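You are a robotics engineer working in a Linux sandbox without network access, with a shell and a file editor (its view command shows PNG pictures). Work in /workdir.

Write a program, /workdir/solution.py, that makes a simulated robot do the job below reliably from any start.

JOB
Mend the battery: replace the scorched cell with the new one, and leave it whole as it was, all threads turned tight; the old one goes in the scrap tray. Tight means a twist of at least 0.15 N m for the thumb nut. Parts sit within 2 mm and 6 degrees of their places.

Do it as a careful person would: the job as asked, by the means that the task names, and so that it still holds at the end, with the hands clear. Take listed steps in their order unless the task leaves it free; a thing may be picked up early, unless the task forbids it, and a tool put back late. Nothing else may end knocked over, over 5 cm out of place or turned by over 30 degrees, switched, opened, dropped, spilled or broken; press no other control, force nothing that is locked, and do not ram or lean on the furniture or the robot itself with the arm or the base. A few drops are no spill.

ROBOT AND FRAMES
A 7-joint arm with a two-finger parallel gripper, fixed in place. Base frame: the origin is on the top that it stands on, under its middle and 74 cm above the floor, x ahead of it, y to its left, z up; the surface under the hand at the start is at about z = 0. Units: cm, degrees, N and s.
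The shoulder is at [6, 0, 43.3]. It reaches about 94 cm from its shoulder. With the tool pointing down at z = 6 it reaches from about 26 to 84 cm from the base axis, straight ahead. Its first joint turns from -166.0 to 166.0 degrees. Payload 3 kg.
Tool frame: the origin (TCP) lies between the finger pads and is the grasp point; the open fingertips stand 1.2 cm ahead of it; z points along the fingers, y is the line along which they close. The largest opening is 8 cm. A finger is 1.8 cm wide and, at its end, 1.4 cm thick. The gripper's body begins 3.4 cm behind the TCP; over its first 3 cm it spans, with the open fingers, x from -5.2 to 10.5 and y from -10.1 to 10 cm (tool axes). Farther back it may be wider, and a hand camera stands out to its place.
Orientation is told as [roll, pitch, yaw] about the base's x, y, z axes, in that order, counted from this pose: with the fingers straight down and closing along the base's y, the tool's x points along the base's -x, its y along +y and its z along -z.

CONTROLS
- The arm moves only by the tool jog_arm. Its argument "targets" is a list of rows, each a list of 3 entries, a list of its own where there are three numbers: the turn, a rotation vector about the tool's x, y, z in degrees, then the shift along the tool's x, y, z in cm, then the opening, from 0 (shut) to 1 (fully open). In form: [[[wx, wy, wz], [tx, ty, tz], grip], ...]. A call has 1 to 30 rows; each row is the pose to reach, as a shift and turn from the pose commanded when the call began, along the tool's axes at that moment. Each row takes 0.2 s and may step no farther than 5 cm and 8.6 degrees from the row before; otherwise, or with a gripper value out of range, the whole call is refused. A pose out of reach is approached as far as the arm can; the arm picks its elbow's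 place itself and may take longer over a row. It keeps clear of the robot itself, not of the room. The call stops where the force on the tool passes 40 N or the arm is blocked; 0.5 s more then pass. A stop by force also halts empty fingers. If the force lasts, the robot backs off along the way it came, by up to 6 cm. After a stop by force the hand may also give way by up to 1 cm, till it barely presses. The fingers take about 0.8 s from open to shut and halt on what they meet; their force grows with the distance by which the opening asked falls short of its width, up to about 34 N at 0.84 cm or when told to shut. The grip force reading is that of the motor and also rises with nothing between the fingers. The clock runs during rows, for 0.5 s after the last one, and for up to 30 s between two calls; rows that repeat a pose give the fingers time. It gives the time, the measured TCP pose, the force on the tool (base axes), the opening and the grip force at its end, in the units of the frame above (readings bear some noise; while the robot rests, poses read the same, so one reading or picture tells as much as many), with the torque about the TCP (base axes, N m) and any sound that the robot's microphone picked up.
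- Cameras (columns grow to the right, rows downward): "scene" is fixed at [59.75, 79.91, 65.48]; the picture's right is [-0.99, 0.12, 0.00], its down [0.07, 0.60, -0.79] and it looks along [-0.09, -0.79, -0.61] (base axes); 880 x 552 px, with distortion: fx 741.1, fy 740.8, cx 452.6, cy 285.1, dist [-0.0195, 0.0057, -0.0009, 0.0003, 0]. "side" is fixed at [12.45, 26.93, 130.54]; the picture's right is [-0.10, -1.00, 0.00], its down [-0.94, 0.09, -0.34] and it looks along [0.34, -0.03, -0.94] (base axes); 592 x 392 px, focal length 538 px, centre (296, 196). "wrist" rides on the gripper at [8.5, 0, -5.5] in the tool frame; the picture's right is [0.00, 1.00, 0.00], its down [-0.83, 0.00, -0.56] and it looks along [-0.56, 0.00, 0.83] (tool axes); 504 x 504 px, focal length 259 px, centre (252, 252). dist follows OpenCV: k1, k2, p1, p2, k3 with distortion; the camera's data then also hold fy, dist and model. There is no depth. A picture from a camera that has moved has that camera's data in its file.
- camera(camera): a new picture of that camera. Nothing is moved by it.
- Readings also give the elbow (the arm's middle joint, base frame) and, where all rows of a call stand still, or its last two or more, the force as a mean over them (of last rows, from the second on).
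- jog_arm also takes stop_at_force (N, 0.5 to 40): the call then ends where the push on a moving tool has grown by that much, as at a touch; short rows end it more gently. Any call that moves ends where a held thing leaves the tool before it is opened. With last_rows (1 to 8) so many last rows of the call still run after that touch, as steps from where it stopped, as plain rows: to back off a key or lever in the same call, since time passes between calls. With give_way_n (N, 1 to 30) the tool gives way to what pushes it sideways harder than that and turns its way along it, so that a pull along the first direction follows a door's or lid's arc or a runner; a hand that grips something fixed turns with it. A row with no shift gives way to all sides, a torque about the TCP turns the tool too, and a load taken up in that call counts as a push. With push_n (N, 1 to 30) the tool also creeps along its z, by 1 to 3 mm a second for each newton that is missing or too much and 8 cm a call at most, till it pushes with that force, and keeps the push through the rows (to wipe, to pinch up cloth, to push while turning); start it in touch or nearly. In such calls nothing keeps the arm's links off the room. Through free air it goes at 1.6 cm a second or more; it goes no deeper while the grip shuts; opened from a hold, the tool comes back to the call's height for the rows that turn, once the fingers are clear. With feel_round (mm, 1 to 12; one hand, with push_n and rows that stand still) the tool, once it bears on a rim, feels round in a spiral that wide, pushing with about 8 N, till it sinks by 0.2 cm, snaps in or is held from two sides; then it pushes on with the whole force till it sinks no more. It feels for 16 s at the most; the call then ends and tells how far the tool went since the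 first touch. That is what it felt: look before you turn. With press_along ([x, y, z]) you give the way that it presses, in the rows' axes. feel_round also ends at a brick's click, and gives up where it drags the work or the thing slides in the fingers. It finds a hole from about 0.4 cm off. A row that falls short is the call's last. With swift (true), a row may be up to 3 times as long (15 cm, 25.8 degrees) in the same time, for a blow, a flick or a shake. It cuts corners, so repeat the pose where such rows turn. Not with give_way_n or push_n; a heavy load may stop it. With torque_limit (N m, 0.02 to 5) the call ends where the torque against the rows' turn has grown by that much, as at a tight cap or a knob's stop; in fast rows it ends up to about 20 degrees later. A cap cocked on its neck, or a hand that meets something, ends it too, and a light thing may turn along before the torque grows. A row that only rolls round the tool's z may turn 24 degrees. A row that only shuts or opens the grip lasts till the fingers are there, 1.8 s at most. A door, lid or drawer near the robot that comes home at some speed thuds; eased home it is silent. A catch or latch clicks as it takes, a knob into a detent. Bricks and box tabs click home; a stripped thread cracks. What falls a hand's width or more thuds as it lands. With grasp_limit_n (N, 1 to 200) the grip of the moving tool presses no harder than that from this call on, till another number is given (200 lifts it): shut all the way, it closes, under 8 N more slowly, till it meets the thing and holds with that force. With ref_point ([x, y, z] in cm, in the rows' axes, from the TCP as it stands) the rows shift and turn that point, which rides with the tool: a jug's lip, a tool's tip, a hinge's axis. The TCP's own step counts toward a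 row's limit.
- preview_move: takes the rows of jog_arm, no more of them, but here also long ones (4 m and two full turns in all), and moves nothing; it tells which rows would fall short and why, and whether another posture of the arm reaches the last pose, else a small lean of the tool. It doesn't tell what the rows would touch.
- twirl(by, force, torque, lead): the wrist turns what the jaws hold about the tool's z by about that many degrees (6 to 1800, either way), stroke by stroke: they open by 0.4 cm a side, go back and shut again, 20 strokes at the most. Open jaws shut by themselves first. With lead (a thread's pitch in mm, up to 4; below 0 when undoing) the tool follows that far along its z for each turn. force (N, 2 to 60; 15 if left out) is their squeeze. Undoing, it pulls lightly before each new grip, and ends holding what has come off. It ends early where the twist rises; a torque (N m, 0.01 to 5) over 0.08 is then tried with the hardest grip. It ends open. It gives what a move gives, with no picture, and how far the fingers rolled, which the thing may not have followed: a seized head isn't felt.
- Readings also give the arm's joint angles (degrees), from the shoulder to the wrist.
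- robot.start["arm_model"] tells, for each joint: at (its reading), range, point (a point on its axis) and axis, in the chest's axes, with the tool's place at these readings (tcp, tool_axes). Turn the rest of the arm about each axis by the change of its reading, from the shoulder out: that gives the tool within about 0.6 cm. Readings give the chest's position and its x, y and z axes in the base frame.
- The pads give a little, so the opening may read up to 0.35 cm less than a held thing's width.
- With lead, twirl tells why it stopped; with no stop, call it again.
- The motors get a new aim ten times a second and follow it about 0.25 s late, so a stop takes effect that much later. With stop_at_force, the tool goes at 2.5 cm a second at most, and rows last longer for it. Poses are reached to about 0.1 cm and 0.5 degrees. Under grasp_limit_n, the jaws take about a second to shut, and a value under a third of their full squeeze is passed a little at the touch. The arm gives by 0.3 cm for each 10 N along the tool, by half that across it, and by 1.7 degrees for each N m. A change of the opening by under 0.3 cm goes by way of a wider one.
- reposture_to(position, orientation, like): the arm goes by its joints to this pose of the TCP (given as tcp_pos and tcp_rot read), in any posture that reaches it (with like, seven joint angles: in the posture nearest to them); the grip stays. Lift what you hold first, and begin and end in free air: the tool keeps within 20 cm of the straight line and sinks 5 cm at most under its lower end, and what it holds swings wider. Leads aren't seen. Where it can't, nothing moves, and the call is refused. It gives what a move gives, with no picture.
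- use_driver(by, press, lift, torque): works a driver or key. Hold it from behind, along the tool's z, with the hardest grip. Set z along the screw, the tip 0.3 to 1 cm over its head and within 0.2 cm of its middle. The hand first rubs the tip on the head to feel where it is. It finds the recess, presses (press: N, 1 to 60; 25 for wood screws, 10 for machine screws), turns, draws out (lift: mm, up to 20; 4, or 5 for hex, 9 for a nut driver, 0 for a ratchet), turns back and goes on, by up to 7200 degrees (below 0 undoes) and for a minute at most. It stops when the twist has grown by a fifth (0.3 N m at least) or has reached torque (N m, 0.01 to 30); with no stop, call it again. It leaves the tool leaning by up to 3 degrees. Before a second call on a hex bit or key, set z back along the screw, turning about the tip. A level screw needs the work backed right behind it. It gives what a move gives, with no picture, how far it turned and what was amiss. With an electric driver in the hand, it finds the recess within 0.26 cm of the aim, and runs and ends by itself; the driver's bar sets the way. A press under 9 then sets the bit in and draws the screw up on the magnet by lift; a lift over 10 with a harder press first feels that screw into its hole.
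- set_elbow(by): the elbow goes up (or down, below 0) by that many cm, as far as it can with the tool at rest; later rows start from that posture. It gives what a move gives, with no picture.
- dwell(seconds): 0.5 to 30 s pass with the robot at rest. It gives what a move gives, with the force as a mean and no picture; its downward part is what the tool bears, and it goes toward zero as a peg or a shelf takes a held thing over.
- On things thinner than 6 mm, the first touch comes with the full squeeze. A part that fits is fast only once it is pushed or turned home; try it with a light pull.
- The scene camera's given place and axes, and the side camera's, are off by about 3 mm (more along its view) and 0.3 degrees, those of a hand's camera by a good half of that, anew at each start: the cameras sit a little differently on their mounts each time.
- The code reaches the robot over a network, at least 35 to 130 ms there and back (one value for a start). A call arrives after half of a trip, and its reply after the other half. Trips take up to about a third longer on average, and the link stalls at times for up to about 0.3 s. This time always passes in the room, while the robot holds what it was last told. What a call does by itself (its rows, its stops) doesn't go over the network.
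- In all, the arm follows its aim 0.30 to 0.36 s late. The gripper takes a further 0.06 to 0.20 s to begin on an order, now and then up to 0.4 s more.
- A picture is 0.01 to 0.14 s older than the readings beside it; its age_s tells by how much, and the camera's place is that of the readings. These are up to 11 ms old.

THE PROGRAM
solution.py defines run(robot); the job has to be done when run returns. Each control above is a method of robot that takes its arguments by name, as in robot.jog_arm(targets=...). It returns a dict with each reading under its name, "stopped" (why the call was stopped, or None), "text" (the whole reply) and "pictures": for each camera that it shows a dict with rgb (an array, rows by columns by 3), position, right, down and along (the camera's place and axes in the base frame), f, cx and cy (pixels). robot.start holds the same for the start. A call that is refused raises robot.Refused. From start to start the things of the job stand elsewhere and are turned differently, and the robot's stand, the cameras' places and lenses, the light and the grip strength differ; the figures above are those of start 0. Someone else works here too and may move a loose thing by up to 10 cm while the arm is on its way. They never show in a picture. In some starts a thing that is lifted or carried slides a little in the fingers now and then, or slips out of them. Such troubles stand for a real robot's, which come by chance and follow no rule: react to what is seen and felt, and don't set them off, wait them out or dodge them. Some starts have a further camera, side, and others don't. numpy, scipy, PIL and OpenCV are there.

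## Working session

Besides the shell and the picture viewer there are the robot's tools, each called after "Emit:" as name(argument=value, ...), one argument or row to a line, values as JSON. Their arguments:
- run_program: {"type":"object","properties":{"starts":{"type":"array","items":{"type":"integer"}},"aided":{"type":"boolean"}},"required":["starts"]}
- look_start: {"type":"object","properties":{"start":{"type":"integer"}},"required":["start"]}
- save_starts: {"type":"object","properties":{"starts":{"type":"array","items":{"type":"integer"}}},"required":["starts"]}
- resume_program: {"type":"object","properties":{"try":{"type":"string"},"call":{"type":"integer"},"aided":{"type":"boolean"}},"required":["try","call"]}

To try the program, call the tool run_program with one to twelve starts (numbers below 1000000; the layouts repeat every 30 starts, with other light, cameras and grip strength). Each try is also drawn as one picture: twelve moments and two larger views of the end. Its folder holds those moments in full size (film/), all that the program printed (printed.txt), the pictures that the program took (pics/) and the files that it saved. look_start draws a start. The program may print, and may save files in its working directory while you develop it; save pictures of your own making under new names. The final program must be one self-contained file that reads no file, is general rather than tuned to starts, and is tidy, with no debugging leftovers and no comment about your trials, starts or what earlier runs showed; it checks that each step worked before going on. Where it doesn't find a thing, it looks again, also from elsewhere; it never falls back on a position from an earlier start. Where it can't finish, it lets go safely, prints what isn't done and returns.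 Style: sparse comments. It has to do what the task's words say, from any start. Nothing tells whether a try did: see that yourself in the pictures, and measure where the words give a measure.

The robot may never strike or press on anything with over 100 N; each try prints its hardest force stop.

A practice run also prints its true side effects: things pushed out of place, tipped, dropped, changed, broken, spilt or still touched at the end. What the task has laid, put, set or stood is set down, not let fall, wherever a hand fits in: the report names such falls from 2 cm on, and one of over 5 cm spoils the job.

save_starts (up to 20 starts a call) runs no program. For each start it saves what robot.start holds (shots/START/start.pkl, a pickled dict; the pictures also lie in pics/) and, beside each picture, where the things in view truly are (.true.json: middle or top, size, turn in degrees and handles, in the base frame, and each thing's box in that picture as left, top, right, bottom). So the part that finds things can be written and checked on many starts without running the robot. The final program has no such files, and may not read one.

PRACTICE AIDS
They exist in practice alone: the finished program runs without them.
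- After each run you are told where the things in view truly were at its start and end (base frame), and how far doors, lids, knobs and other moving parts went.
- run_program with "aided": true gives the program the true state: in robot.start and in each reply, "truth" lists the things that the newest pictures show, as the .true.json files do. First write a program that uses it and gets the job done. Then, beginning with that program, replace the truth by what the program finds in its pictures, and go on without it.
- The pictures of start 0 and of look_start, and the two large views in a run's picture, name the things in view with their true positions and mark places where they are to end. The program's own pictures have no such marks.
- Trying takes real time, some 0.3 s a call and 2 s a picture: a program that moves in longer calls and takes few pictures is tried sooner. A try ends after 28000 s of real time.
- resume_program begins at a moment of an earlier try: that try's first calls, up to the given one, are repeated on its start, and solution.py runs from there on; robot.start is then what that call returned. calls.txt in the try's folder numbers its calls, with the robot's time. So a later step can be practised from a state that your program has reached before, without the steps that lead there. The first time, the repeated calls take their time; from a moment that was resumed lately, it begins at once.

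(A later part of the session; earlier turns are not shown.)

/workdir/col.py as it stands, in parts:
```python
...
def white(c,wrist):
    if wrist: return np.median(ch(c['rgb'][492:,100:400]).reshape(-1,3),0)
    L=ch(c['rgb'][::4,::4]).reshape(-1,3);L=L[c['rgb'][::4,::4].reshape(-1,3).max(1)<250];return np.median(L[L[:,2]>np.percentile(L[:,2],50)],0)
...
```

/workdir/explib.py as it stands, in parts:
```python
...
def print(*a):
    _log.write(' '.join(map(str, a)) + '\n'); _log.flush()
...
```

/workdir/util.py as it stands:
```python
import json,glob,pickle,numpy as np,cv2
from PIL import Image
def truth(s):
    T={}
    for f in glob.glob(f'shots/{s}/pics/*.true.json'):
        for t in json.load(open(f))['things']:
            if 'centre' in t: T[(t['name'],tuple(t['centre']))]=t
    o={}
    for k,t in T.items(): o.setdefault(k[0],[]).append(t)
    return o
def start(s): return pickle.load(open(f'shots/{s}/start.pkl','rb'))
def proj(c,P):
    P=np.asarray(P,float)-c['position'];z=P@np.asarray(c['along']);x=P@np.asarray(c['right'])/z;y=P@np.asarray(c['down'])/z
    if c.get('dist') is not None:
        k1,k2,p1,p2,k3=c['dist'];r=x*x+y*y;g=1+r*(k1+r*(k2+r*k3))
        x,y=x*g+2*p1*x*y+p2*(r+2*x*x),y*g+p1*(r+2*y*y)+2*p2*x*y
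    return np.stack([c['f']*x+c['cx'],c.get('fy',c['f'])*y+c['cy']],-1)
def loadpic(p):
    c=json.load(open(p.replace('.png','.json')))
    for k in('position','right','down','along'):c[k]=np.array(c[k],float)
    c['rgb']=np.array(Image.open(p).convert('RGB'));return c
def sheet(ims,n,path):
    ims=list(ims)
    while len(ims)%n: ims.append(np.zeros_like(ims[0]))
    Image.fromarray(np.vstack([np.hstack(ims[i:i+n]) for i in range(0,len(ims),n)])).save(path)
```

View /workdir/view/a.png

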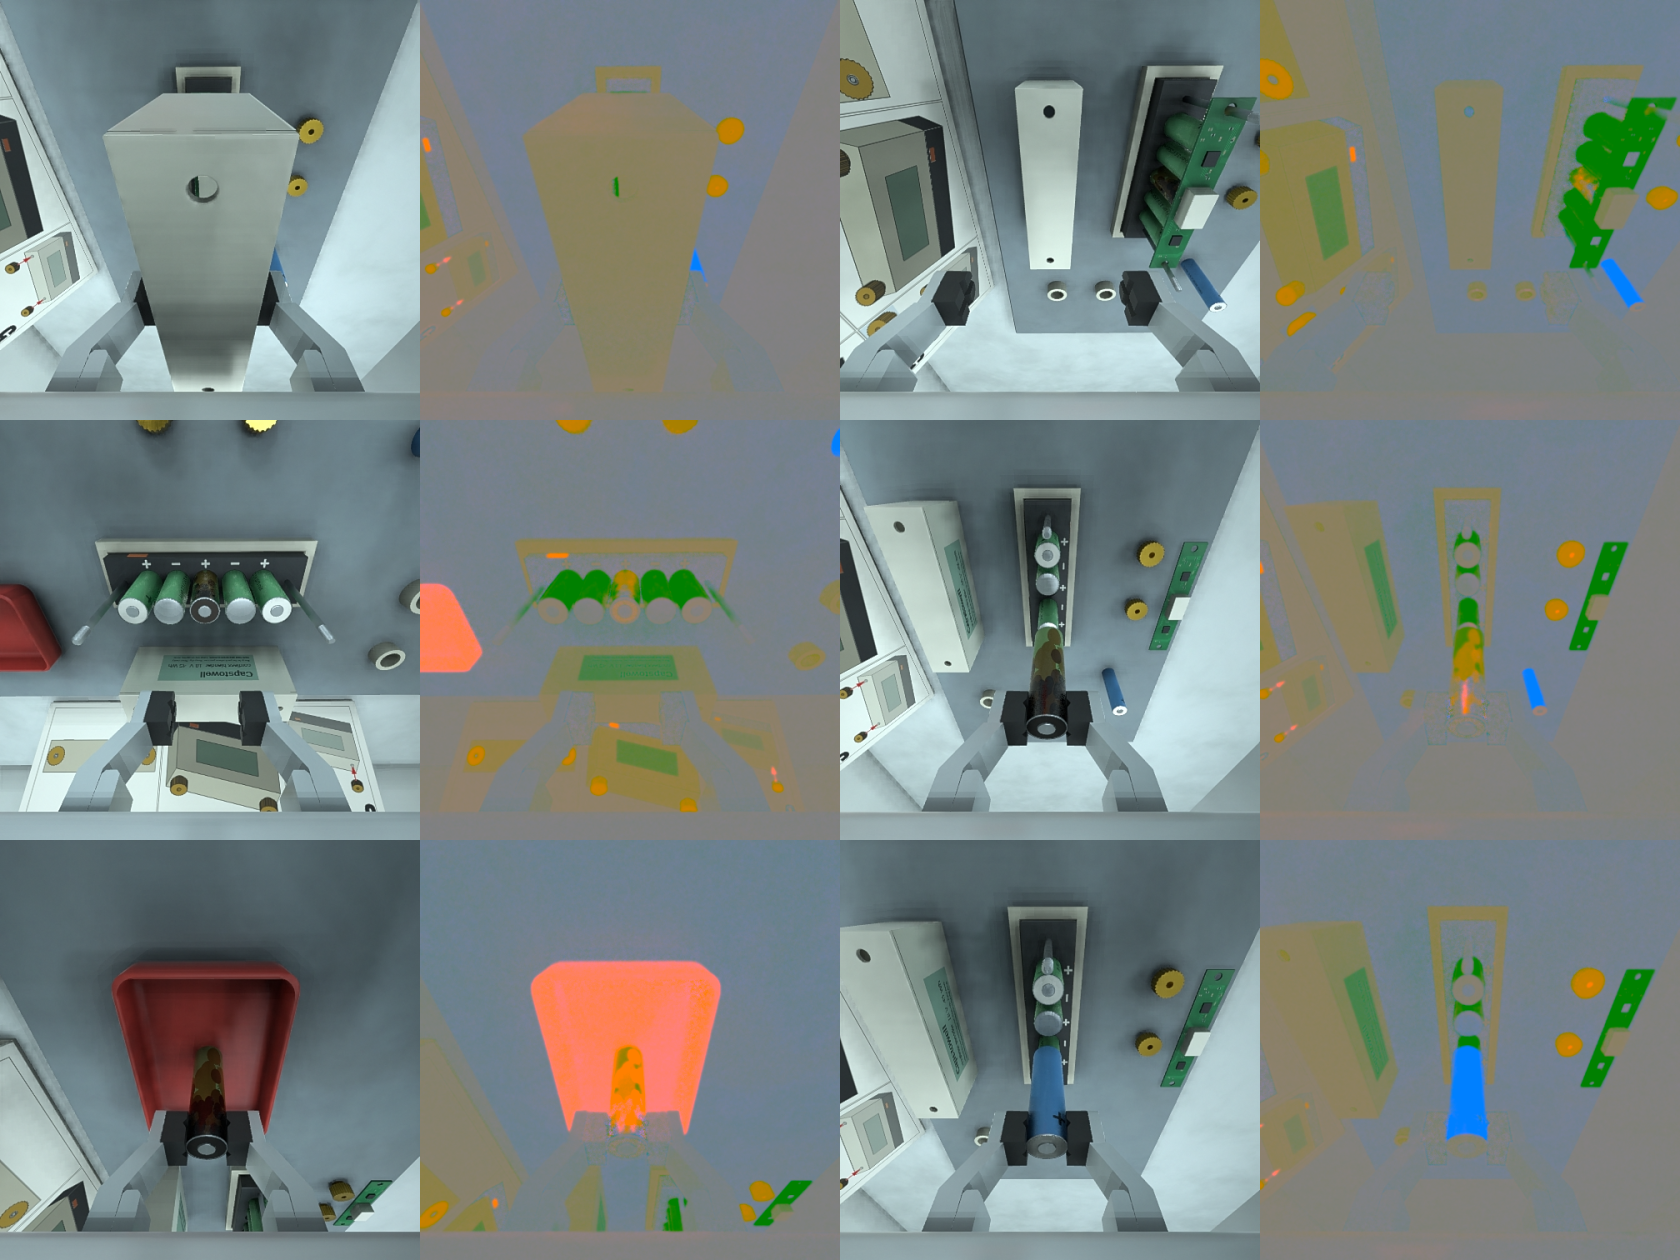

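```bash
cd /workdir; mkdir -p src; cat > src/a_geometry.py <<'E'
"""Mend the battery pack: open it, swap the scorched cell for the new one, and close it tight.

Lengths are in cm and angles in degrees. A pose is a 4 x 4 matrix in the base frame.
"""
import itertools
from collections import namedtuple
from functools import lru_cache

import cv2
import numpy as np
from scipy.spatial.transform import Rotation

# ---------------------------------------------------------------- geometry

X, Y, Z = np.eye(3)
CORNERS = np.array(list(itertools.product((-1.0, 1.0), repeat=3)))
norm = np.linalg.norm


def pose(at=(0, 0, 0), turn=(0, 0, 0)):
    out = np.eye(4)
    out[:3, :3] = cv2.Rodrigues(np.radians(np.array(turn, float)))[0]
    out[:3, 3] = at
    return out


def inverse(t):
    out = np.eye(4)
    out[:3, :3] = t[:3, :3].T
    out[:3, 3] = -t[:3, :3].T @ t[:3, 3]
    return out


def apply(t, points):
    return np.asarray(points, float) @ t[:3, :3].T + t[:3, 3]


def turn_of(t):
    return Rotation.from_matrix(t[:3, :3]).as_rotvec(degrees=True)


def moved(t, shift=(0, 0, 0), turn=(0, 0, 0)):
    """The pose shifted along the base's axes and turned about its own origin."""
    out = pose(turn=turn) @ t
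    out[:3, 3] = t[:3, 3] + shift
    return out


def at_height(t, z):
    return moved(t, (z - t[2, 3]) * Z)


def angle(a, b):
    return np.degrees(np.arctan2(norm(np.cross(a, b)), np.dot(a, b)))


def swing(a, b):
    """The shortest turn from direction a to direction b."""
    axis = np.cross(a, b)
    return axis / max(norm(axis), 1e-9) * angle(a, b)


def bearing(v):
    return np.degrees(np.arctan2(v[1], v[0]))


def circle(n):
    a = np.arange(n) * 2 * np.pi / n
    return np.stack([np.cos(a), np.sin(a), 0 * a], 1)


# ---------------------------------------------------------------- shapes

Solid = namedtuple("Solid", "round at half colour")


def box(at, half, colour=None):
    return Solid(False, np.array(at, float), np.array(half, float), colour)


def rod(at, radius, half, colour=None):
    return Solid(True, np.array(at, float), np.array([radius, radius, half], float), colour)


BOARD_TOP, BOARD_HALF = 1.4, np.array([33.0, 16.5])
STUD_X, STUD_TOP, WELL_PITCH, THREAD_MM = 6.15, 11.2, 2.15, 0.8
SEAT = {"nut": 11.0, "cover": 7.05, "plate": 8.4, "new cell": 5.05, "old cell": 5.05}
TRAY_FLOOR = 0.4

SHAPES = {
    "jig": [box((0, 0, 2.1), (8.25, 2.75, 0.7), "beige")],
    "holder": [box((0, 0, 3.3), (7.4, 1.9, 0.5), "black"),
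               rod((-STUD_X, 0, 7.5), 0.25, 3.7), rod((STUD_X, 0, 7.5), 0.25, 3.7)],
    "cell": [rod((0, 0, 0), 0.91, 3.25, "green")],
    "new cell": [rod((0, 0, 0), 0.91, 3.25, "blue")],
    "old cell": [rod((0, 0, 0), 0.91, 3.25, "burnt")],
    "plate": [box((0, 0, 0), (6.8, 1.2, 0.1), "green"), box((0, 0, 0.65), (1.3, 0.75, 0.55), "pale")],
    "cover": [box((0, 0, 0), (7.4, 1.9, 3.25), "beige")],
    "nut": [rod((0, 0, 0), 1.13, 0.7, "gold")],
    "ring": [rod((0, 0, 0), 1.45, 0.7, "beige")],
    "tray": [box((0, 0, -1.1), (5.7, 3.95, 0.2), "red")]
    + [box((0, s * 4.1, 0), (5.7, 0.15, 1.3), "red") for s in (-1, 1)]
    + [box((s * 5.85, 0, 0), (0.15, 3.95, 1.3), "red") for s in (-1, 1)],
}
HOLES = {
    "nut": [((0, 0, 0.7), 0.27), ((0, 0, -0.7), 0.27)],
    "plate": [((s * STUD_X, 0, 0.1), 0.33) for s in (-1, 1)],
    "cover": [((s * STUD_X, 0, 3.25), 0.33) for s in (-1, 1)],
}


def hand_shape(opening):
    fingers = [box((0, s * (opening / 2 + y), z), half) for s in (-1, 1) for y, z, half in (
        (0.7, 0.1, (0.92, 0.7, 1.1)), (1.15, -1.6, (1.05, 0.85, 0.7)), (1.45, -3.0, (1.1, 1.35, 0.8)))]
    return fingers + [box((0, 0, -7), (2.3, 10.3, 3.6)), box((-4, 0, -6.3), (1.4, 1.8, 2.4)),
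                      box((9.2, 0, -6.6), (2.0, 1.5, 2.1)), box((5, 0, -8.3), (3, 0.8, 1.4)),
                      box((0, 0, -17), (4.8, 4.8, 6.5)), box((0, -6, -13.5), (4.5, 3.5, 2.5))]


def hull_points(solid):
    if solid.round:
        return solid.at + np.vstack([circle(16) + Z, circle(16) - Z]) * solid.half
    return solid.at + CORNERS * solid.half


@lru_cache(None)
def skin(kind):
    """Points about half a centimetre apart all over a shape."""
    out = []
    for s in SHAPES[kind]:
        steps = [np.linspace(-1, 1, int(h / 0.28) + 2) for h in s.half]
        if s.round:
            grid = np.vstack([circle(12) + z * Z for z in steps[2]] + [Z, -Z])
        else:
            grid = np.stack(np.meshgrid(*steps), -1).reshape(-1, 3)
            grid = grid[abs(grid).max(1) > 0.999]
        out.append(s.at + grid * s.half)
    return np.vstack(out)


class Thing:
    def __init__(self, kind, place, solids=None):
        self.kind, self.pose = kind, place
        self.solids = SHAPES[kind] if solids is None else solids

    @property
    def at(self):
        return self.pose[:3, 3]

    def posed(self, place):
        return Thing(self.kind, place, self.solids)

    def corners(self):
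        return apply(self.pose, np.vstack([hull_points(s) for s in self.solids]))

    def points(self):
        return apply(self.pose, skin(self.kind))

    def bottom(self):
        return self.corners()[:, 2].min()

    def distance(self, points):
        """How far the nearest of the points is from the thing; negative inside it."""
        local = apply(inverse(self.pose), points)
        least = np.inf
        for s in self.solids:
            d = abs(local - s.at)
            if s.round:
                d = np.stack([np.hypot(d[:, 0], d[:, 1]), d[:, 2]], 1) - s.half[1:]
            else:
                d = d - s.half
            least = (norm(np.maximum(d, 0), axis=1) + np.minimum(d.max(1), 0)).min(initial=least)
        return least

    def hides(self, eye, points, margin):
        back = inverse(self.pose)
        eye = apply(back, eye)
        ray = apply(back, points) - eye
        ray[abs(ray) < 1e-9] = 1e-9
        hidden = np.zeros(len(ray), bool)
        for s in self.solids:
            o, half = eye - s.at, s.half + margin
            a, b = (-half - o) / ray, (half - o) / ray
            enter, leave = np.minimum(a, b).max(1), np.maximum(a, b).min(1)
            if s.round:
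                q = (ray[:, :2] ** 2).sum(1)
                mid = -(ray[:, :2] @ o[:2]) / q
                root = np.sqrt(np.maximum(mid ** 2 - (o[:2] @ o[:2] - half[0] ** 2) / q, 0))
                enter, leave = np.maximum(enter, mid - root), np.minimum(leave, mid + root)
            hidden |= (enter < leave) & (enter < 1) & (leave > 0)
        return hidden


E
cat > src/b_vision.py <<'E'
# ---------------------------------------------------------------- vision

# Tests on log(red / green), log(blue / green) and log brightness, all relative to white.
COLOURS = {
    "gold": lambda r, b, v: (b < -0.42) & (r > 0.06) & (r < 0.42),
    "red": lambda r, b, v: (r > 0.5) & (b > -0.33),
    "blue": lambda r, b, v: (r < -0.2) & (b > 0.15),
    "green": lambda r, b, v: (r < -0.27) & (b < -0.1),
    "beige": lambda r, b, v: (b > -0.2) & (r > -0.3) & (r < 0.14) & ((r - b > 0.04) | (b < -0.035)) & (v > -1.1),
    "black": lambda r, b, v: (v < -0.8) & (abs(r) < 0.2),
    "pale": lambda r, b, v: (r > -0.15) & (v > -0.9),
    "burnt": lambda r, b, v: ((b < -0.2) & (v < -0.55) | (v < -1.4) & (b < 0.03)) & (r < 0.6),
}
BOARD_TINT = np.array([-0.04, 0.04, -0.25])
NEAR = 0.5


class Picture:
    """A camera's picture with its geometry; `screens` are the parts of the robot that may be in the way."""

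    def __init__(self, data, screens=()):
        self.rgb = np.asarray(data["rgb"], np.float32)
        self.size = np.array(self.rgb.shape[1::-1])
        self.given = pose(data["position"])
        axes = np.column_stack([data["right"], data["down"], data["along"]])
        self.given[:3, :3] = Rotation.from_matrix(axes).as_matrix()
        self.pose = self.given
        self.focal = np.array([data["f"], data.get("fy", data["f"])])
        self.centre = np.array([data["cx"], data["cy"]]) - 0.5
        self.dist = data.get("dist")
        self.screens = list(screens)
        log = np.log(cv2.GaussianBlur(self.rgb, (0, 0), 0.7) + 6)
        self.tint = np.stack([log[..., 0] - log[..., 1], log[..., 2] - log[..., 1], log[..., 1]], -1)
        some = self.tint[::4, ::4][self.rgb[::4, ::4].min(2) < 250]
        self.white = np.median(some[some[:, 2] >= np.median(some[:, 2])], 0)
        self.masks = {}

    @property
    def eye(self):
        return self.pose[:3, 3]

    def mask(self, colour):
        if colour not in self.masks:
            self.masks[colour] = COLOURS[colour](*np.moveaxis(self.tint - self.white, -1, 0)).astype(np.float32)
        return self.masks[colour]

    def balance(self, board_points, things):
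        """Takes white from the bare board."""
        points = board_points[self.shows(board_points, things, 0.5)]
        if len(points) > 40:
            self.white = np.median(sample(self.tint, self.project(points)[None])[0], 0) - BOARD_TINT
            self.masks = {}

    def pixels(self, local):
        x, y = (local[..., i] / np.maximum(local[..., 2], NEAR) for i in (0, 1))
        if self.dist is not None:
            k1, k2, p1, p2, k3 = self.dist
            r = np.minimum(x * x + y * y, 2)
            gain = 1 + r * (k1 + r * (k2 + r * k3))
            x, y = (x * gain + 2 * p1 * x * y + p2 * (r + 2 * x * x),
                    y * gain + 2 * p2 * x * y + p1 * (r + 2 * y * y))
        return np.stack([x, y], -1) * self.focal + self.centre

    def project(self, points):
        return self.pixels(apply(inverse(self.pose), points))

    def ray(self, pixel):
        local = np.append((pixel - self.centre) / self.focal, 1)
        for _ in range(3):
            local[:2] += (pixel - self.pixels(local)) / self.focal
        return self.pose[:3, :3] @ local / norm(local)

    def on_level(self, pixel, z):
        ray = self.ray(pixel)
        return self.eye + ray * (z - self.eye[2]) / min(ray[2], -0.02)

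    def scale(self, point):
        """Pixels per cm at a point."""
        return self.focal[0] / max(apply(inverse(self.pose), point)[2], NEAR)

    def shows(self, points, things, margin):
        local = apply(inverse(self.pose), points)
        px = self.pixels(local)
        seen = (local[:, 2] > NEAR) & (px > 3).all(1) & (px < self.size - 4).all(1)
        for thing in self.screens + list(things):
            seen &= ~thing.hides(self.eye, points, margin)
        return seen

    def outlines(self, thing, colour=None):
        to_camera = inverse(self.pose) @ thing.pose
        out = []
        for solid in thing.solids:
            if colour in (None, solid.colour):
                local = apply(to_camera, hull_points(solid))
                front, behind = local[local[:, 2] > NEAR], local[local[:, 2] <= NEAR]
                if len(front):
                    cuts = [front + (b - front) * ((NEAR - front[:, 2:]) / (b[2] - front[:, 2:])) for b in behind]
                    px = self.pixels(np.vstack([front] + cuts))
                    out.append(cv2.convexHull(px.astype(np.float32))[:, 0])
        return out

    def covered(self, things, grow=0):
        area = np.zeros(self.rgb.shape[:2], np.uint8)
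        for thing in things:
            fill(area, self.outlines(thing))
        return cv2.dilate(area, np.ones((2 * grow + 1,) * 2, np.uint8)) > 0


def fill(area, outlines, origin=0):
    for outline in outlines:
        cv2.fillConvexPoly(area, np.round((outline - origin) * 16).astype(np.int32), 1, shift=4)


def sample(image, px):
    px = px.astype(np.float32)
    return cv2.remap(image, px[..., 0], px[..., 1], cv2.INTER_LINEAR, borderMode=cv2.BORDER_REPLICATE)


def model_edges(thing, eye, step):
    """Yields the edges that face an eye, in the thing's frame: points, tangents, outline flags, solid."""
    for s in thing.solids:
        o = eye - s.at
        if s.colour is None:
            continue
        if s.round:
            radius, half = s.half[1:]
            ring = circle(max(12, int(6.3 * radius / step)))
            side = ring @ o > radius
            for end in (-1, 1):
                cap = end * o[2] > half
                keep = side | cap
                yield (s.at + ring * radius + end * half * Z)[keep], np.cross(Z, ring)[keep], (side != cap)[keep], s
            if np.hypot(*o[:2]) > 1.5 * radius:
                along = np.arange(-half + step, half - step / 2, step)[:, None] * Z
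                for sign in (-1, 1):
                    a = np.arctan2(o[1], o[0]) + sign * np.arccos(radius / np.hypot(*o[:2]))
                    yield s.at + radius * (np.cos(a) * X + np.sin(a) * Y) + along, Z, True, s
            continue
        for i, a, b in itertools.product(range(3), (-1, 1), (-1, 1)):
            j, k = (i + 1) % 3, (i + 2) % 3
            faces = int(a * o[j] > s.half[j]) + int(b * o[k] > s.half[k])
            if faces == 1 or faces == 2 and s.half.min() > 0.3:
                axis = np.eye(3)[i]
                points = np.arange(-s.half[i] + step, s.half[i] - step / 2, step)[:, None] * axis
                points[:, j], points[:, k] = a * s.half[j], b * s.half[k]
                yield s.at + points, axis, faces == 1, s
    for at, radius in HOLES.get(thing.kind, ()):
        if radius > step and (eye[2] - at[2]) * np.sign(at[2]) > 0.45 * norm(eye - at):
            ring = circle(int(12 * radius / step))
            yield at + ring * radius, np.cross(Z, ring), False, None


Matches = namedtuple("Matches", "points normals offsets weights")


def match_edges(picture, thing, others, span):
    """For points on the thing's edges, the likeliest picture edge within `span` pixels across each."""
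    eye = apply(inverse(thing.pose), picture.eye)
    steps = np.arange(-span - 3, span + 3.1, 0.5)
    found = [Matches(np.zeros((0, 3)), np.zeros((0, 2)), np.zeros(0), np.zeros(0))]
    for local, tangents, outline, solid in model_edges(thing, eye, 2.5 * norm(eye) / picture.focal[0]):
        points = apply(thing.pose, local)
        seen = picture.shows(points, others, -0.03) & ~thing.hides(picture.eye, points, -0.03)
        for screen in picture.screens:
            seen &= ~screen.hides(picture.eye, points, 0.1)
        if not seen.any():
            continue
        px = picture.project(points[seen])
        normals = (picture.project(apply(thing.pose, local + 0.01 * tangents)[seen]) - px)[:, ::-1] * (1, -1)
        normals /= np.maximum(norm(normals, axis=1, keepdims=True), 1e-9)
        if solid:
            inward = picture.project(apply(thing.pose, 0.98 * local[seen] + 0.02 * solid.at)) - px
            normals *= np.where((inward * normals).sum(1) > 0, -1, 1)[:, None]
        lines = px[:, None] + normals[:, None] * steps[:, None]
        profile = sample(picture.rgb, lines)
        slope = norm(profile[:, 7:-3] - profile[:, 3:-7], axis=2)
        left, mid, right = slope[:, :-2], slope[:, 1:-1], slope[:, 2:]
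        merit = np.sqrt(mid) * (mid >= left) * (mid >= right)
        if solid:
            inside = sample(picture.mask(solid.colour), lines)
            border = 0.15 + 0.85 * np.clip(inside[:, 1:-11] - 0.6 * inside[:, 12:], 0, 1)
            merit *= np.where(np.broadcast_to(outline, seen.shape)[seen, None], border, 0.7)
        rows, best = np.arange(len(px)), (merit * np.exp(-0.5 * (steps[6:-6] / span) ** 2)).argmax(1)
        left, mid, right = left[rows, best], mid[rows, best], right[rows, best]
        offset = steps[6:-6][best] + np.clip(0.25 * (right - left) / np.maximum(2 * mid - left - right, 1e-3), -1, 1)
        weights = np.clip(merit[rows, best] / 4 - 0.3, 0, 1)
        found.append(Matches(local[seen], normals, (px * normals).sum(1) + offset, weights))
    return Matches(*(np.concatenate(column) for column in zip(*found)))


def fit_edges(pictures, build, spread, others=(), spans=(7, 4, 2.5, 2)):
    """Fits the numbers x, expected within `spread` of zero, for which build(x) = (things, camera error)
    puts the things' edges on those of the pictures. Returns x and the share of edge points that agree."""
    spread = np.array(spread, float)
    x = np.zeros(len(spread))

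    def misses(x, matches):
        things, error = build(x)
        out = []
        for picture, i, m in matches:
            px = picture.pixels(apply(inverse(picture.pose @ error) @ things[i].pose, m.points))
            out.append((px * m.normals).sum(1) - m.offsets)
        return np.concatenate(out)

    for span in spans:
        things, error = build(x)
        matches = []
        for picture in pictures:
            view = copy.copy(picture)
            view.pose = picture.pose @ error
            for i, thing in enumerate(things):
                rest = things[:i] + things[i + 1:] + list(others)
                matches.append((picture, i, match_edges(view, thing, rest, span)))
        weights = np.concatenate([m.weights for _, _, m in matches])
        if len(weights) < 8:
            return x, 0.0
        miss = misses(x, matches)
        slopes = np.column_stack([(misses(x + d, matches) - miss) / 1e-3 for d in np.eye(len(x)) * 1e-3])
        for _ in range(5):
            w = 0.5 * weights / (1 + (miss / (0.25 * span)) ** 2)
            x = x - np.linalg.solve(slopes.T * w @ slopes + np.diag(spread ** -2),
                                    slopes.T @ (w * miss) + x / spread ** 2)
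            miss = misses(x, matches)
    return x, np.mean((abs(miss) < 1.2) & (weights > 0.1))


class Evidence:
    """What some pictures say for and against a kind of thing being at a pose, by its colour."""

    def __init__(self, kind, pictures, others):
        self.kind, self.pictures = kind, pictures
        self.colour = SHAPES[kind][0].colour
        alike = [t for t in others if t.kind in LOOK_ALIKE[self.colour]]
        self.votes = []
        for picture in pictures:
            mask = picture.mask(self.colour) > 0
            votes = np.where(mask, 1, np.where(picture.covered(list(others) + picture.screens), 0, -1))
            vague = picture.screens if self.colour in ("beige", "burnt") else []
            votes[picture.covered(alike + vague, 3)] = 0
            self.votes.append(votes.astype(np.int8))

    def count(self, place):
        """The areas, in square cm, that are for and against the pose, per picture."""
        thing = Thing(self.kind, place)
        out = np.zeros((len(self.pictures), 2))
        for row, picture, votes in zip(out, self.pictures, self.votes):
            outlines = picture.outlines(thing, self.colour)
            if outlines:
                px = np.vstack(outlines)
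                lo, hi = (np.clip(v, 0, picture.size).astype(int) for v in (px.min(0), px.max(0) + 2))
                part = votes[lo[1]:hi[1], lo[0]:hi[0]]
                if part.size:
                    area = np.zeros(part.shape, np.uint8)
                    fill(area, outlines, lo)
                    part = part[area > 0]
                    row[:] = np.count_nonzero(part > 0), np.count_nonzero(part < 0)
                    row *= (1.3 * (picture.eye[2] - 4) / picture.focal[0]) ** 2
        return out

    def score(self, place):
        return (self.count(place) @ (1, -0.8)).sum()

    def share(self, place):
        pro, contra = self.count(place).sum(0)
        return pro / (pro + contra + 0.1)

    def blobs(self, z, least):
        """Patches of the colour of at least so many square cm: (area, place on level z, picture, pixel)."""
        out = []
        for picture, votes in zip(self.pictures, self.votes):
            clean = cv2.morphologyEx((votes > 0).astype(np.uint8), cv2.MORPH_OPEN, np.ones((3, 3), np.uint8))
            _, _, stats, centres = cv2.connectedComponentsWithStats(clean)
            for pixels, centre in zip(stats[1:, cv2.CC_STAT_AREA], centres[1:]):
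                at = picture.on_level(centre, z)
                area = pixels / picture.scale(at) ** 2
                if area > least and pixels > 20 and picture.ray(centre)[2] < -0.3:
                    out.append((area, at, picture, centre))
        return sorted(out, key=lambda blob: -blob[0])

    def climb(self, place, moves, rounds=4):
        """Improves a pose by trying the moves, each a (shift, turn), both ways and ever smaller."""
        best = self.score(place)
        for size in 0.5 ** np.arange(rounds):
            for _ in range(8):
                before = best
                for (shift, turn), sign in itertools.product(moves, (size, -size)):
                    trial = moved(place, sign * shift, sign * turn)
                    score = self.score(trial)
                    if score > best:
                        best, place = score, trial
                if best == before:
                    break
        return best, place


LOOK_ALIKE = {
    "gold": ("nut", "old cell", "leaflet"),
    "red": ("leaflet",),
    "blue": ("leaflet",),
    "green": ("cell", "old cell", "cover", "plate", "leaflet"),
    "beige": ("jig", "ring", "cover", "plate", "cell", "old cell", "new cell", "nut", "tray", "holder", "leaflet"),
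    "burnt": ("holder", "cell", "plate", "nut", "ring", "jig", "cover", "leaflet"),
}
ON_LEVEL = [(0.8 * X, 0 * Z), (0.8 * Y, 0 * Z), (0 * Z, 10 * Z)]
ANY_WAY = ON_LEVEL + [(0.8 * Z, 0 * Z), (0 * Z, 10 * X), (0 * Z, 10 * Y)]


def refine(thing, pictures, others, spread, frame=np.eye(3), spans=(7, 4, 2.5, 2)):
    """Fits a thing's pose by its edges; `spread` bounds three shifts and three turns along `frame`."""
    def place(x):
        return moved(thing.pose, frame @ x[:3], frame @ x[3:])

    x, quality = fit_edges(pictures, lambda x: ([thing.posed(place(x))], np.eye(4)), spread, others, spans)
    return place(x), quality


E
sed -i 's/^import itertools/import copy\nimport itertools/' src/a_geometry.py
cat > dev.py <<'E'
import re,time
from util import *
exec(open('src/a_geometry.py').read()+open('src/b_vision.py').read())
np.set_printoptions(precision=3,suppress=True,linewidth=160)
MOUNT=np.eye(4);MOUNT[:3,:3]=Rotation.from_matrix(np.array([[0,1,0],[-.8277,0,-.5612],[-.5612,0,.8277]]).T).as_matrix();MOUNT[:3,3]=[8.5,0,-5.5]
def oldrun(d):
    fs=sorted(glob.glob(d+'/pics/*wrist.png'));st=[]
    for l in open(d+'/log.txt'):
        m=re.search(r'tcp_pos: (\[.*?\])\|tcp_rot: (\[.*?\]).*opening: ([0-9.]+)',l)
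        if m:
            T=pose(eval(m[1]));T[:3,:3]=Rotation.from_euler('xyz',eval(m[2]),degrees=True).as_matrix()@np.diag([-1.,1,-1]);op=float(m[3])
        if "camera {'camera': 'wrist'" in l: st.append((T,op))
    out=[]
    for f,(T,op) in zip(fs[-len(st):],st):
        p=Picture(loadpic(f),[Thing('hand',T,hand_shape(op)[:7])]);p.tool=T;p.file=f;out.append(p)
    return out
def overlay(p,things,S=2,crop=None):
    im=cv2.resize(p.rgb.astype(np.uint8),None,fx=S,fy=S,interpolation=cv2.INTER_CUBIC)
    for i,t in enumerate(things):
        m=match_edges(p,t,things[:i]+things[i+1:],2)
        for q,w in zip(p.project(apply(t.pose,m.points)),m.weights):
            cv2.circle(im,tuple(np.round((q+.5)*S-.5).astype(int).tolist()),1 if S>2 else 0,(255,0,0) if w>.1 else (255,0,255),-1)
    for s in p.screens:
        for o in p.outlines(s): cv2.polylines(im,[np.round((o+.5)*S).astype(np.int32)],True,(0,255,255))
    if crop: im=im[crop[1]*S:crop[3]*S,crop[0]*S:crop[2]*S]
    return im
E
cat > t1.py <<'E'
from dev import *
for s in (4,10,15,20,22,27):
    P=oldrun(f'runs/010_start{s}');T=truth(s);C=np.array(T['pack cover'][0]['centre']);C[2]=0
    pack=pose(C,45*Z)
    bp=apply(pack,[(x,y,1.4) for x in np.arange(-30,31,1.5) for y in np.arange(-15,16,1.5)])
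    def build(x):
        p=pack@pose((x[0],x[1],0),x[2]*Z)
        return [Thing('nut',p@pose((k*(STUD_X+x[12]),0,11))) for k in(-1,1)]+[Thing('cover',p@pose((x[3],x[4],7.05),x[5]*Z)),Thing('holder',p)],pose(x[6:9],x[9:12])
    jig=Thing('jig',pack)
    for p in P:p.balance(bp,build(np.zeros(13))[0]+[jig])
    t=time.time()
    x,q=fit_edges(P,build,[1,1,3,.1,.1,.5,.3,.3,.3,.3,.3,.3,.1],[jig],spans=(12,8,4,2.5,2))
    print(s,x,round(q,2),round(time.time()-t,1),np.array([p.white for p in P]).std(0))
    things,e=build(x)
    for p in P:p.pose=p.given@e
    print('   per view', [ (100*(refine(things[0],[p],things[1:],[1,1,1e-3,1e-3,1e-3,1e-3])[0][:2,3]-things[0].at[:2])).round().tolist() for p in P])
sheet([overlay(P[1],things+[jig],4,(170,50,350,230)),overlay(P[2],things+[jig],4,(80,100,260,280))],2,'view/a.png')
E
python3 t1.py
```

```text
4 [-0.04  -0.058  0.067 -0.004  0.     0.033 -0.067 -0.028  0.2   -0.071  0.16  -0.047  0.077] 0.85 1.0 [0.002 0.001 0.065]
   per view [[5.0, 1.0], [0.0, -0.0], [-0.0, -1.0], [1.0, -0.0], [3.0, 2.0], [-2.0, 2.0], [-2.0, 0.0], [0.0, 0.0]]
10 [ 0.024 -0.019 -0.083 -0.007  0.004 -0.018 -0.155  0.028 -0.046 -0.032 -0.081  0.051  0.073] 0.85 1.0 [0.002 0.001 0.055]
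   per view [[1.0, 3.0], [-1.0, 1.0], [-1.0, -4.0], [-0.0, -0.0], [1.0, 1.0], [1.0, 1.0], [-3.0, -1.0], [0.0, 0.0]]
15 [-0.02   0.011 -0.018 -0.005  0.001 -0.02  -0.044  0.119  0.014 -0.079  0.093  0.033  0.066] 0.81 1.0 [0.001 0.001 0.048]
   per view [[2.0, 1.0], [-1.0, 1.0], [-1.0, -4.0], [1.0, 0.0], [0.0, 1.0], [2.0, 2.0], [-7.0, -3.0], [0.0, 0.0]]
20 [-0.     0.004 -0.164  0.002  0.008 -0.013 -0.001 -0.134  0.106 -0.146 -0.071  0.248  0.075] 0.83 1.0 [0.001 0.001 0.056]
   per view [[2.0, 4.0], [0.0, 1.0], [0.0, -5.0], [-4.0, 0.0], [1.0, 10.0], [1.0, -2.0], [-5.0, -2.0], [0.0, 0.0]]
22 [-0.087 -0.048 -0.118  0.006 -0.003 -0.005  0.037 -0.091 -0.031  0.278  0.131 -0.135  0.075] 0.81 1.0 [0.002 0.002 0.05 ]
   per view [[3.0, 1.0], [-1.0, -1.0], [-2.0, -6.0], [4.0, -1.0], [4.0, -1.0], [1.0, 2.0], [-1.0, 2.0], [0.0, 0.0]]
27 [ 0.002  0.008 -0.022 -0.002  0.004  0.005  0.018 -0.023  0.327 -0.126 -0.014 -0.012  0.074] 0.85 1.0 [0.002 0.001 0.046]
   per view [[7.0, 3.0], [-1.0, -1.0], [0.0, -2.0], [1.0, 5.0], [1.0, 5.0], [-2.0, 1.0], [-0.0, 0.0], [0.0, 0.0]]
```

View /workdir/view/a.png

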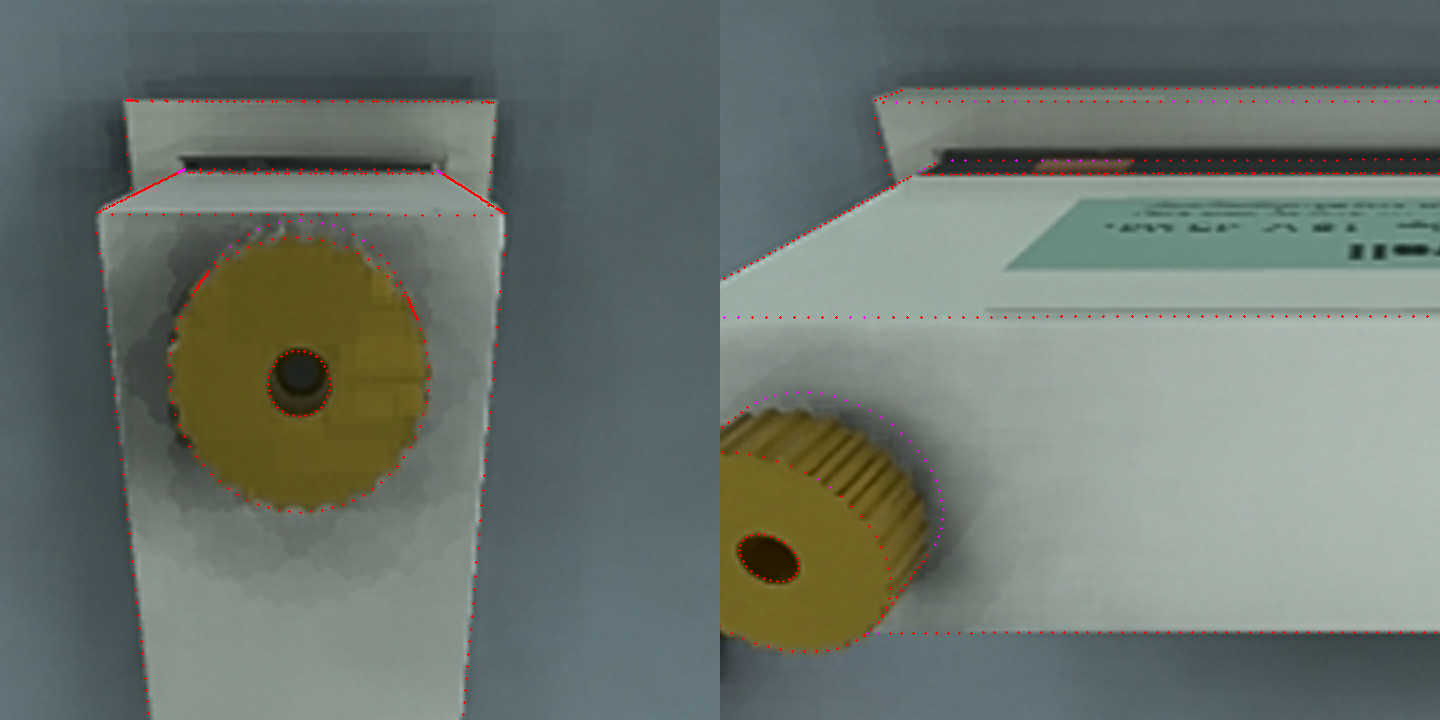

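```bash
cd /workdir; python3 - <<'E'
s=open('src/a_geometry.py').read()
s=s.replace("6.15, 11.2","6.2, 11.2").replace('[rod((0, 0, 0), 1.13, 0.7, "gold")]','[rod((0, 0, 0.2), 1.13, 0.5, "gold"), rod((0, 0, -0.5), 0.6, 0.2, "gold")]').replace('box((0, 0, 3.3), (7.4, 1.9, 0.5), "black")','box((0, 0, 3.1), (7.4, 1.9, 0.7), "black")').replace('box((0, 0, 2.1), (8.25, 2.75, 0.7)','box((0, 0, 1.9), (8.25, 2.75, 0.5)')
open('src/a_geometry.py','w').write(s)
E
cat >> dev.py <<'E'
def calib(P,C):
    pack=pose(C,45*Z)
    bp=apply(pack,[(x,y,1.4) for x in np.arange(-30,31,1.5) for y in np.arange(-15,16,1.5)])
    def build(x):
        p=pack@pose((x[0],x[1],0),x[2]*Z)
        return [Thing('nut',p@pose((k*(STUD_X+x[12]),0,11+x[13]))) for k in(-1,1)]+[Thing('cover',p@pose((x[3],x[4],7.05),x[5]*Z)),Thing('holder',p),Thing('jig',p@pose((x[14],x[15],0)))],pose(x[6:9],x[9:12])
    for p in P:p.balance(bp,build(np.zeros(16))[0])
    x,q=fit_edges(P,build,[1,1,3,.1,.1,.5,.3,.3,.3,.3,.3,.3,.1,.1,.1,.1],spans=(12,8,4,2.5,2))
    things,e=build(x)
    for p in P:p.pose=p.given@e
    return x,q,things,e,bp
def dims(P,thing,others):
    out=[]
    for k,s in enumerate(thing.solids):
        if s.colour is None: continue
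        A=[];B=[];W=[]
        for p in P:
            t=Thing('x',thing.pose,[q if j==k else q._replace(colour=None) for j,q in enumerate(thing.solids)])
            m=match_edges(p,t,others,2.5)
            if not len(m.points):continue
            f=lambda x:(p.project(apply(t.pose,s.at+x[3:]+(m.points-s.at)*(1+x[:3]/s.half)))*m.normals).sum(1)-m.offsets
            b=f(np.zeros(6));A.append(np.column_stack([(f(d)-b)/1e-3 for d in np.eye(6)*1e-3]));B.append(b);W.append(m.weights)
        if not A: continue
        A=np.vstack(A);B=np.concatenate(B);W=np.concatenate(W);x=np.zeros(6)
        for i in range(20):
            w=W/(1+((B+A@x)/.6)**2);x=-np.linalg.solve(A.T*w@A+np.eye(6)*3,A.T@(w*B))
        out.append(np.r_[s.half+x[:3],s.at+x[3:]])
    return np.concatenate(out)
E
cat > t1.py <<'E'
from dev import *
D={}
for s in (4,10,15,20,22,27):
    P=oldrun(f'runs/010_start{s}');T=truth(s);C=np.array(T['pack cover'][0]['centre']);C[2]=0
    x,q,th,e,bp=calib(P,C);print(x[6:],round(q,2))
    for i,t in enumerate(th): D.setdefault(t.kind,[]).append(dims(P,t,th[:i]+th[i+1:])[:6])
for k,v in D.items():print(k,np.mean(v,0),np.std(v,0))
E
python3 t1.py; cat > t2.py <<'E'
from dev import *
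import shutil;shutil.copy('runs/003_start1/printed.txt','/tmp/log.txt')
import os
os.makedirs('/tmp/r3',exist_ok=True);os.system('cp runs/003_start1/printed.txt /tmp/r3/log.txt; cp -r runs/003_start1/pics /tmp/r3/')
P=oldrun('/tmp/r3')[:5]
x,q,th,e,bp=calib(P,np.array([49.1,14.5,0]));print(x,q)
pack=th[3].pose
A={r:oldrun(f'runs/00{r}_start1') for r in (5,8,9)}
for r in A:
    for p in A[r]:p.pose=p.given@e;p.balance(bp,th)
if __name__=='__main__':
  for r in A: print(r,' '.join(f"{i}:{np.round(apply(inverse(pack),p.tool[:3,3])).astype(int).tolist()}" for i,p in enumerate(A[r])).replace(', ',','))
  pl=Thing('plate',pack@pose((0,0,8.4)));PP=A[5][-3:]
  pl.pose,q=refine(pl,PP,th[3:],[.3,.3,1e-3,1e-3,1e-3,1]);print('plate',q,dims(PP,pl,th[3:]))
  print('holder',dims(A[8][4:7],th[3],[th[4]]+[Thing('cell',pack@pose((k*WELL_PITCH,0,5.05))) for k in range(-2,3)]))
  cells=[Thing('cell',pack@pose((k*WELL_PITCH,0,5.05))) for k in range(-2,3)]
  sheet([overlay(A[8][0],[pl]+th[3:],4,(160,60,340,240)),overlay(A[8][5],cells+th[3:],4,(70,130,250,310))],2,'view/a.png')
E
python3 t2.py
```

```text
[-0.057 -0.018  0.181 -0.073  0.126 -0.049  0.02   0.044 -0.017 -0.017] 0.87
[-0.151  0.031 -0.045 -0.032 -0.097  0.062  0.017  0.019 -0.004 -0.015] 0.89
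[-0.038  0.117  0.016 -0.081  0.069  0.055  0.017  0.006 -0.032 -0.014] 0.85
[ 0.006 -0.133  0.103 -0.151 -0.099  0.238  0.024  0.015  0.02   0.002] 0.86
[ 0.049 -0.095 -0.026  0.274  0.078 -0.166  0.026 -0.004 -0.016 -0.027] 0.83
[ 0.02  -0.014  0.322 -0.114 -0.031 -0.022  0.017  0.03  -0.012  0.   ] 0.86
nut [1.13  1.133 0.474 0.003 0.001 0.212] [0.005 0.005 0.007 0.005 0.002 0.01 ]
cover [7.423 1.889 3.246 0.001 0.001 0.003] [0.003 0.002 0.015 0.004 0.002 0.014]
holder [ 7.43   1.921  0.954 -0.003 -0.007  3.007] [0.01  0.007 0.038 0.011 0.008 0.041]
jig [8.271 2.771 0.487 0.01  0.005 2.114] [0.007 0.007 0.052 0.007 0.003 0.032]
[-0.004 -0.006 -0.056 -0.006  0.005  0.024  0.151 -0.091  0.086 -0.229 -0.079  0.136  0.026  0.027 -0.024 -0.   ] 0.9412117576484703
5 0:[-3,10,15] 1:[-3,10,7] 2:[-3,10,8] 3:[-3,0,16] 4:[6,0,12] 5:[6,0,12] 6:[6,0,13] 7:[3,10,15] 8:[0,0,16] 9:[0,0,9] 10:[0,0,9] 11:[0,0,11] 12:[0,0,19] 13:[0,-10,16] 14:[0,0,16] 15:[0,-3,14] 16:[0,0,13]
8 0:[0,0,10] 1:[0,0,14] 2:[3,14,8] 3:[3,15,16] 4:[0,0,16] 5:[0,-2,14] 6:[0,0,14] 7:[0,0,8] 8:[0,0,8] 9:[0,0,18] 10:[-21,-5,8] 11:[-21,-5,16] 12:[8,0,16] 13:[14,9,14] 14:[14,9,8] 15:[14,8,19] 16:[0,0,15] 17:[0,0,10] 18:[0,0,8] 19:[0,0,14] 20:[3,15,3] 21:[0,0,13] 22:[0,0,11]
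9 0:[0,0,10] 1:[0,0,14] 2:[0,-10,7] 3:[0,-10,7] 4:[0,0,17] 5:[0,0,11] 6:[0,0,9] 7:[0,0,15] 8:[-3,10,3] 9:[-3,10,3] 10:[-6,0,13] 11:[-6,0,12] 12:[-6,0,12] 13:[-6,0,12] 14:[-6,0,12]
plate 0.773953488372093 [ 6.855  1.219  0.022  0.034  0.002  0.027  1.431  0.813  0.495  0.059 -0.001  0.661]
holder [ 7.38   1.915  0.734 -0.072  0.022  3.123]
```

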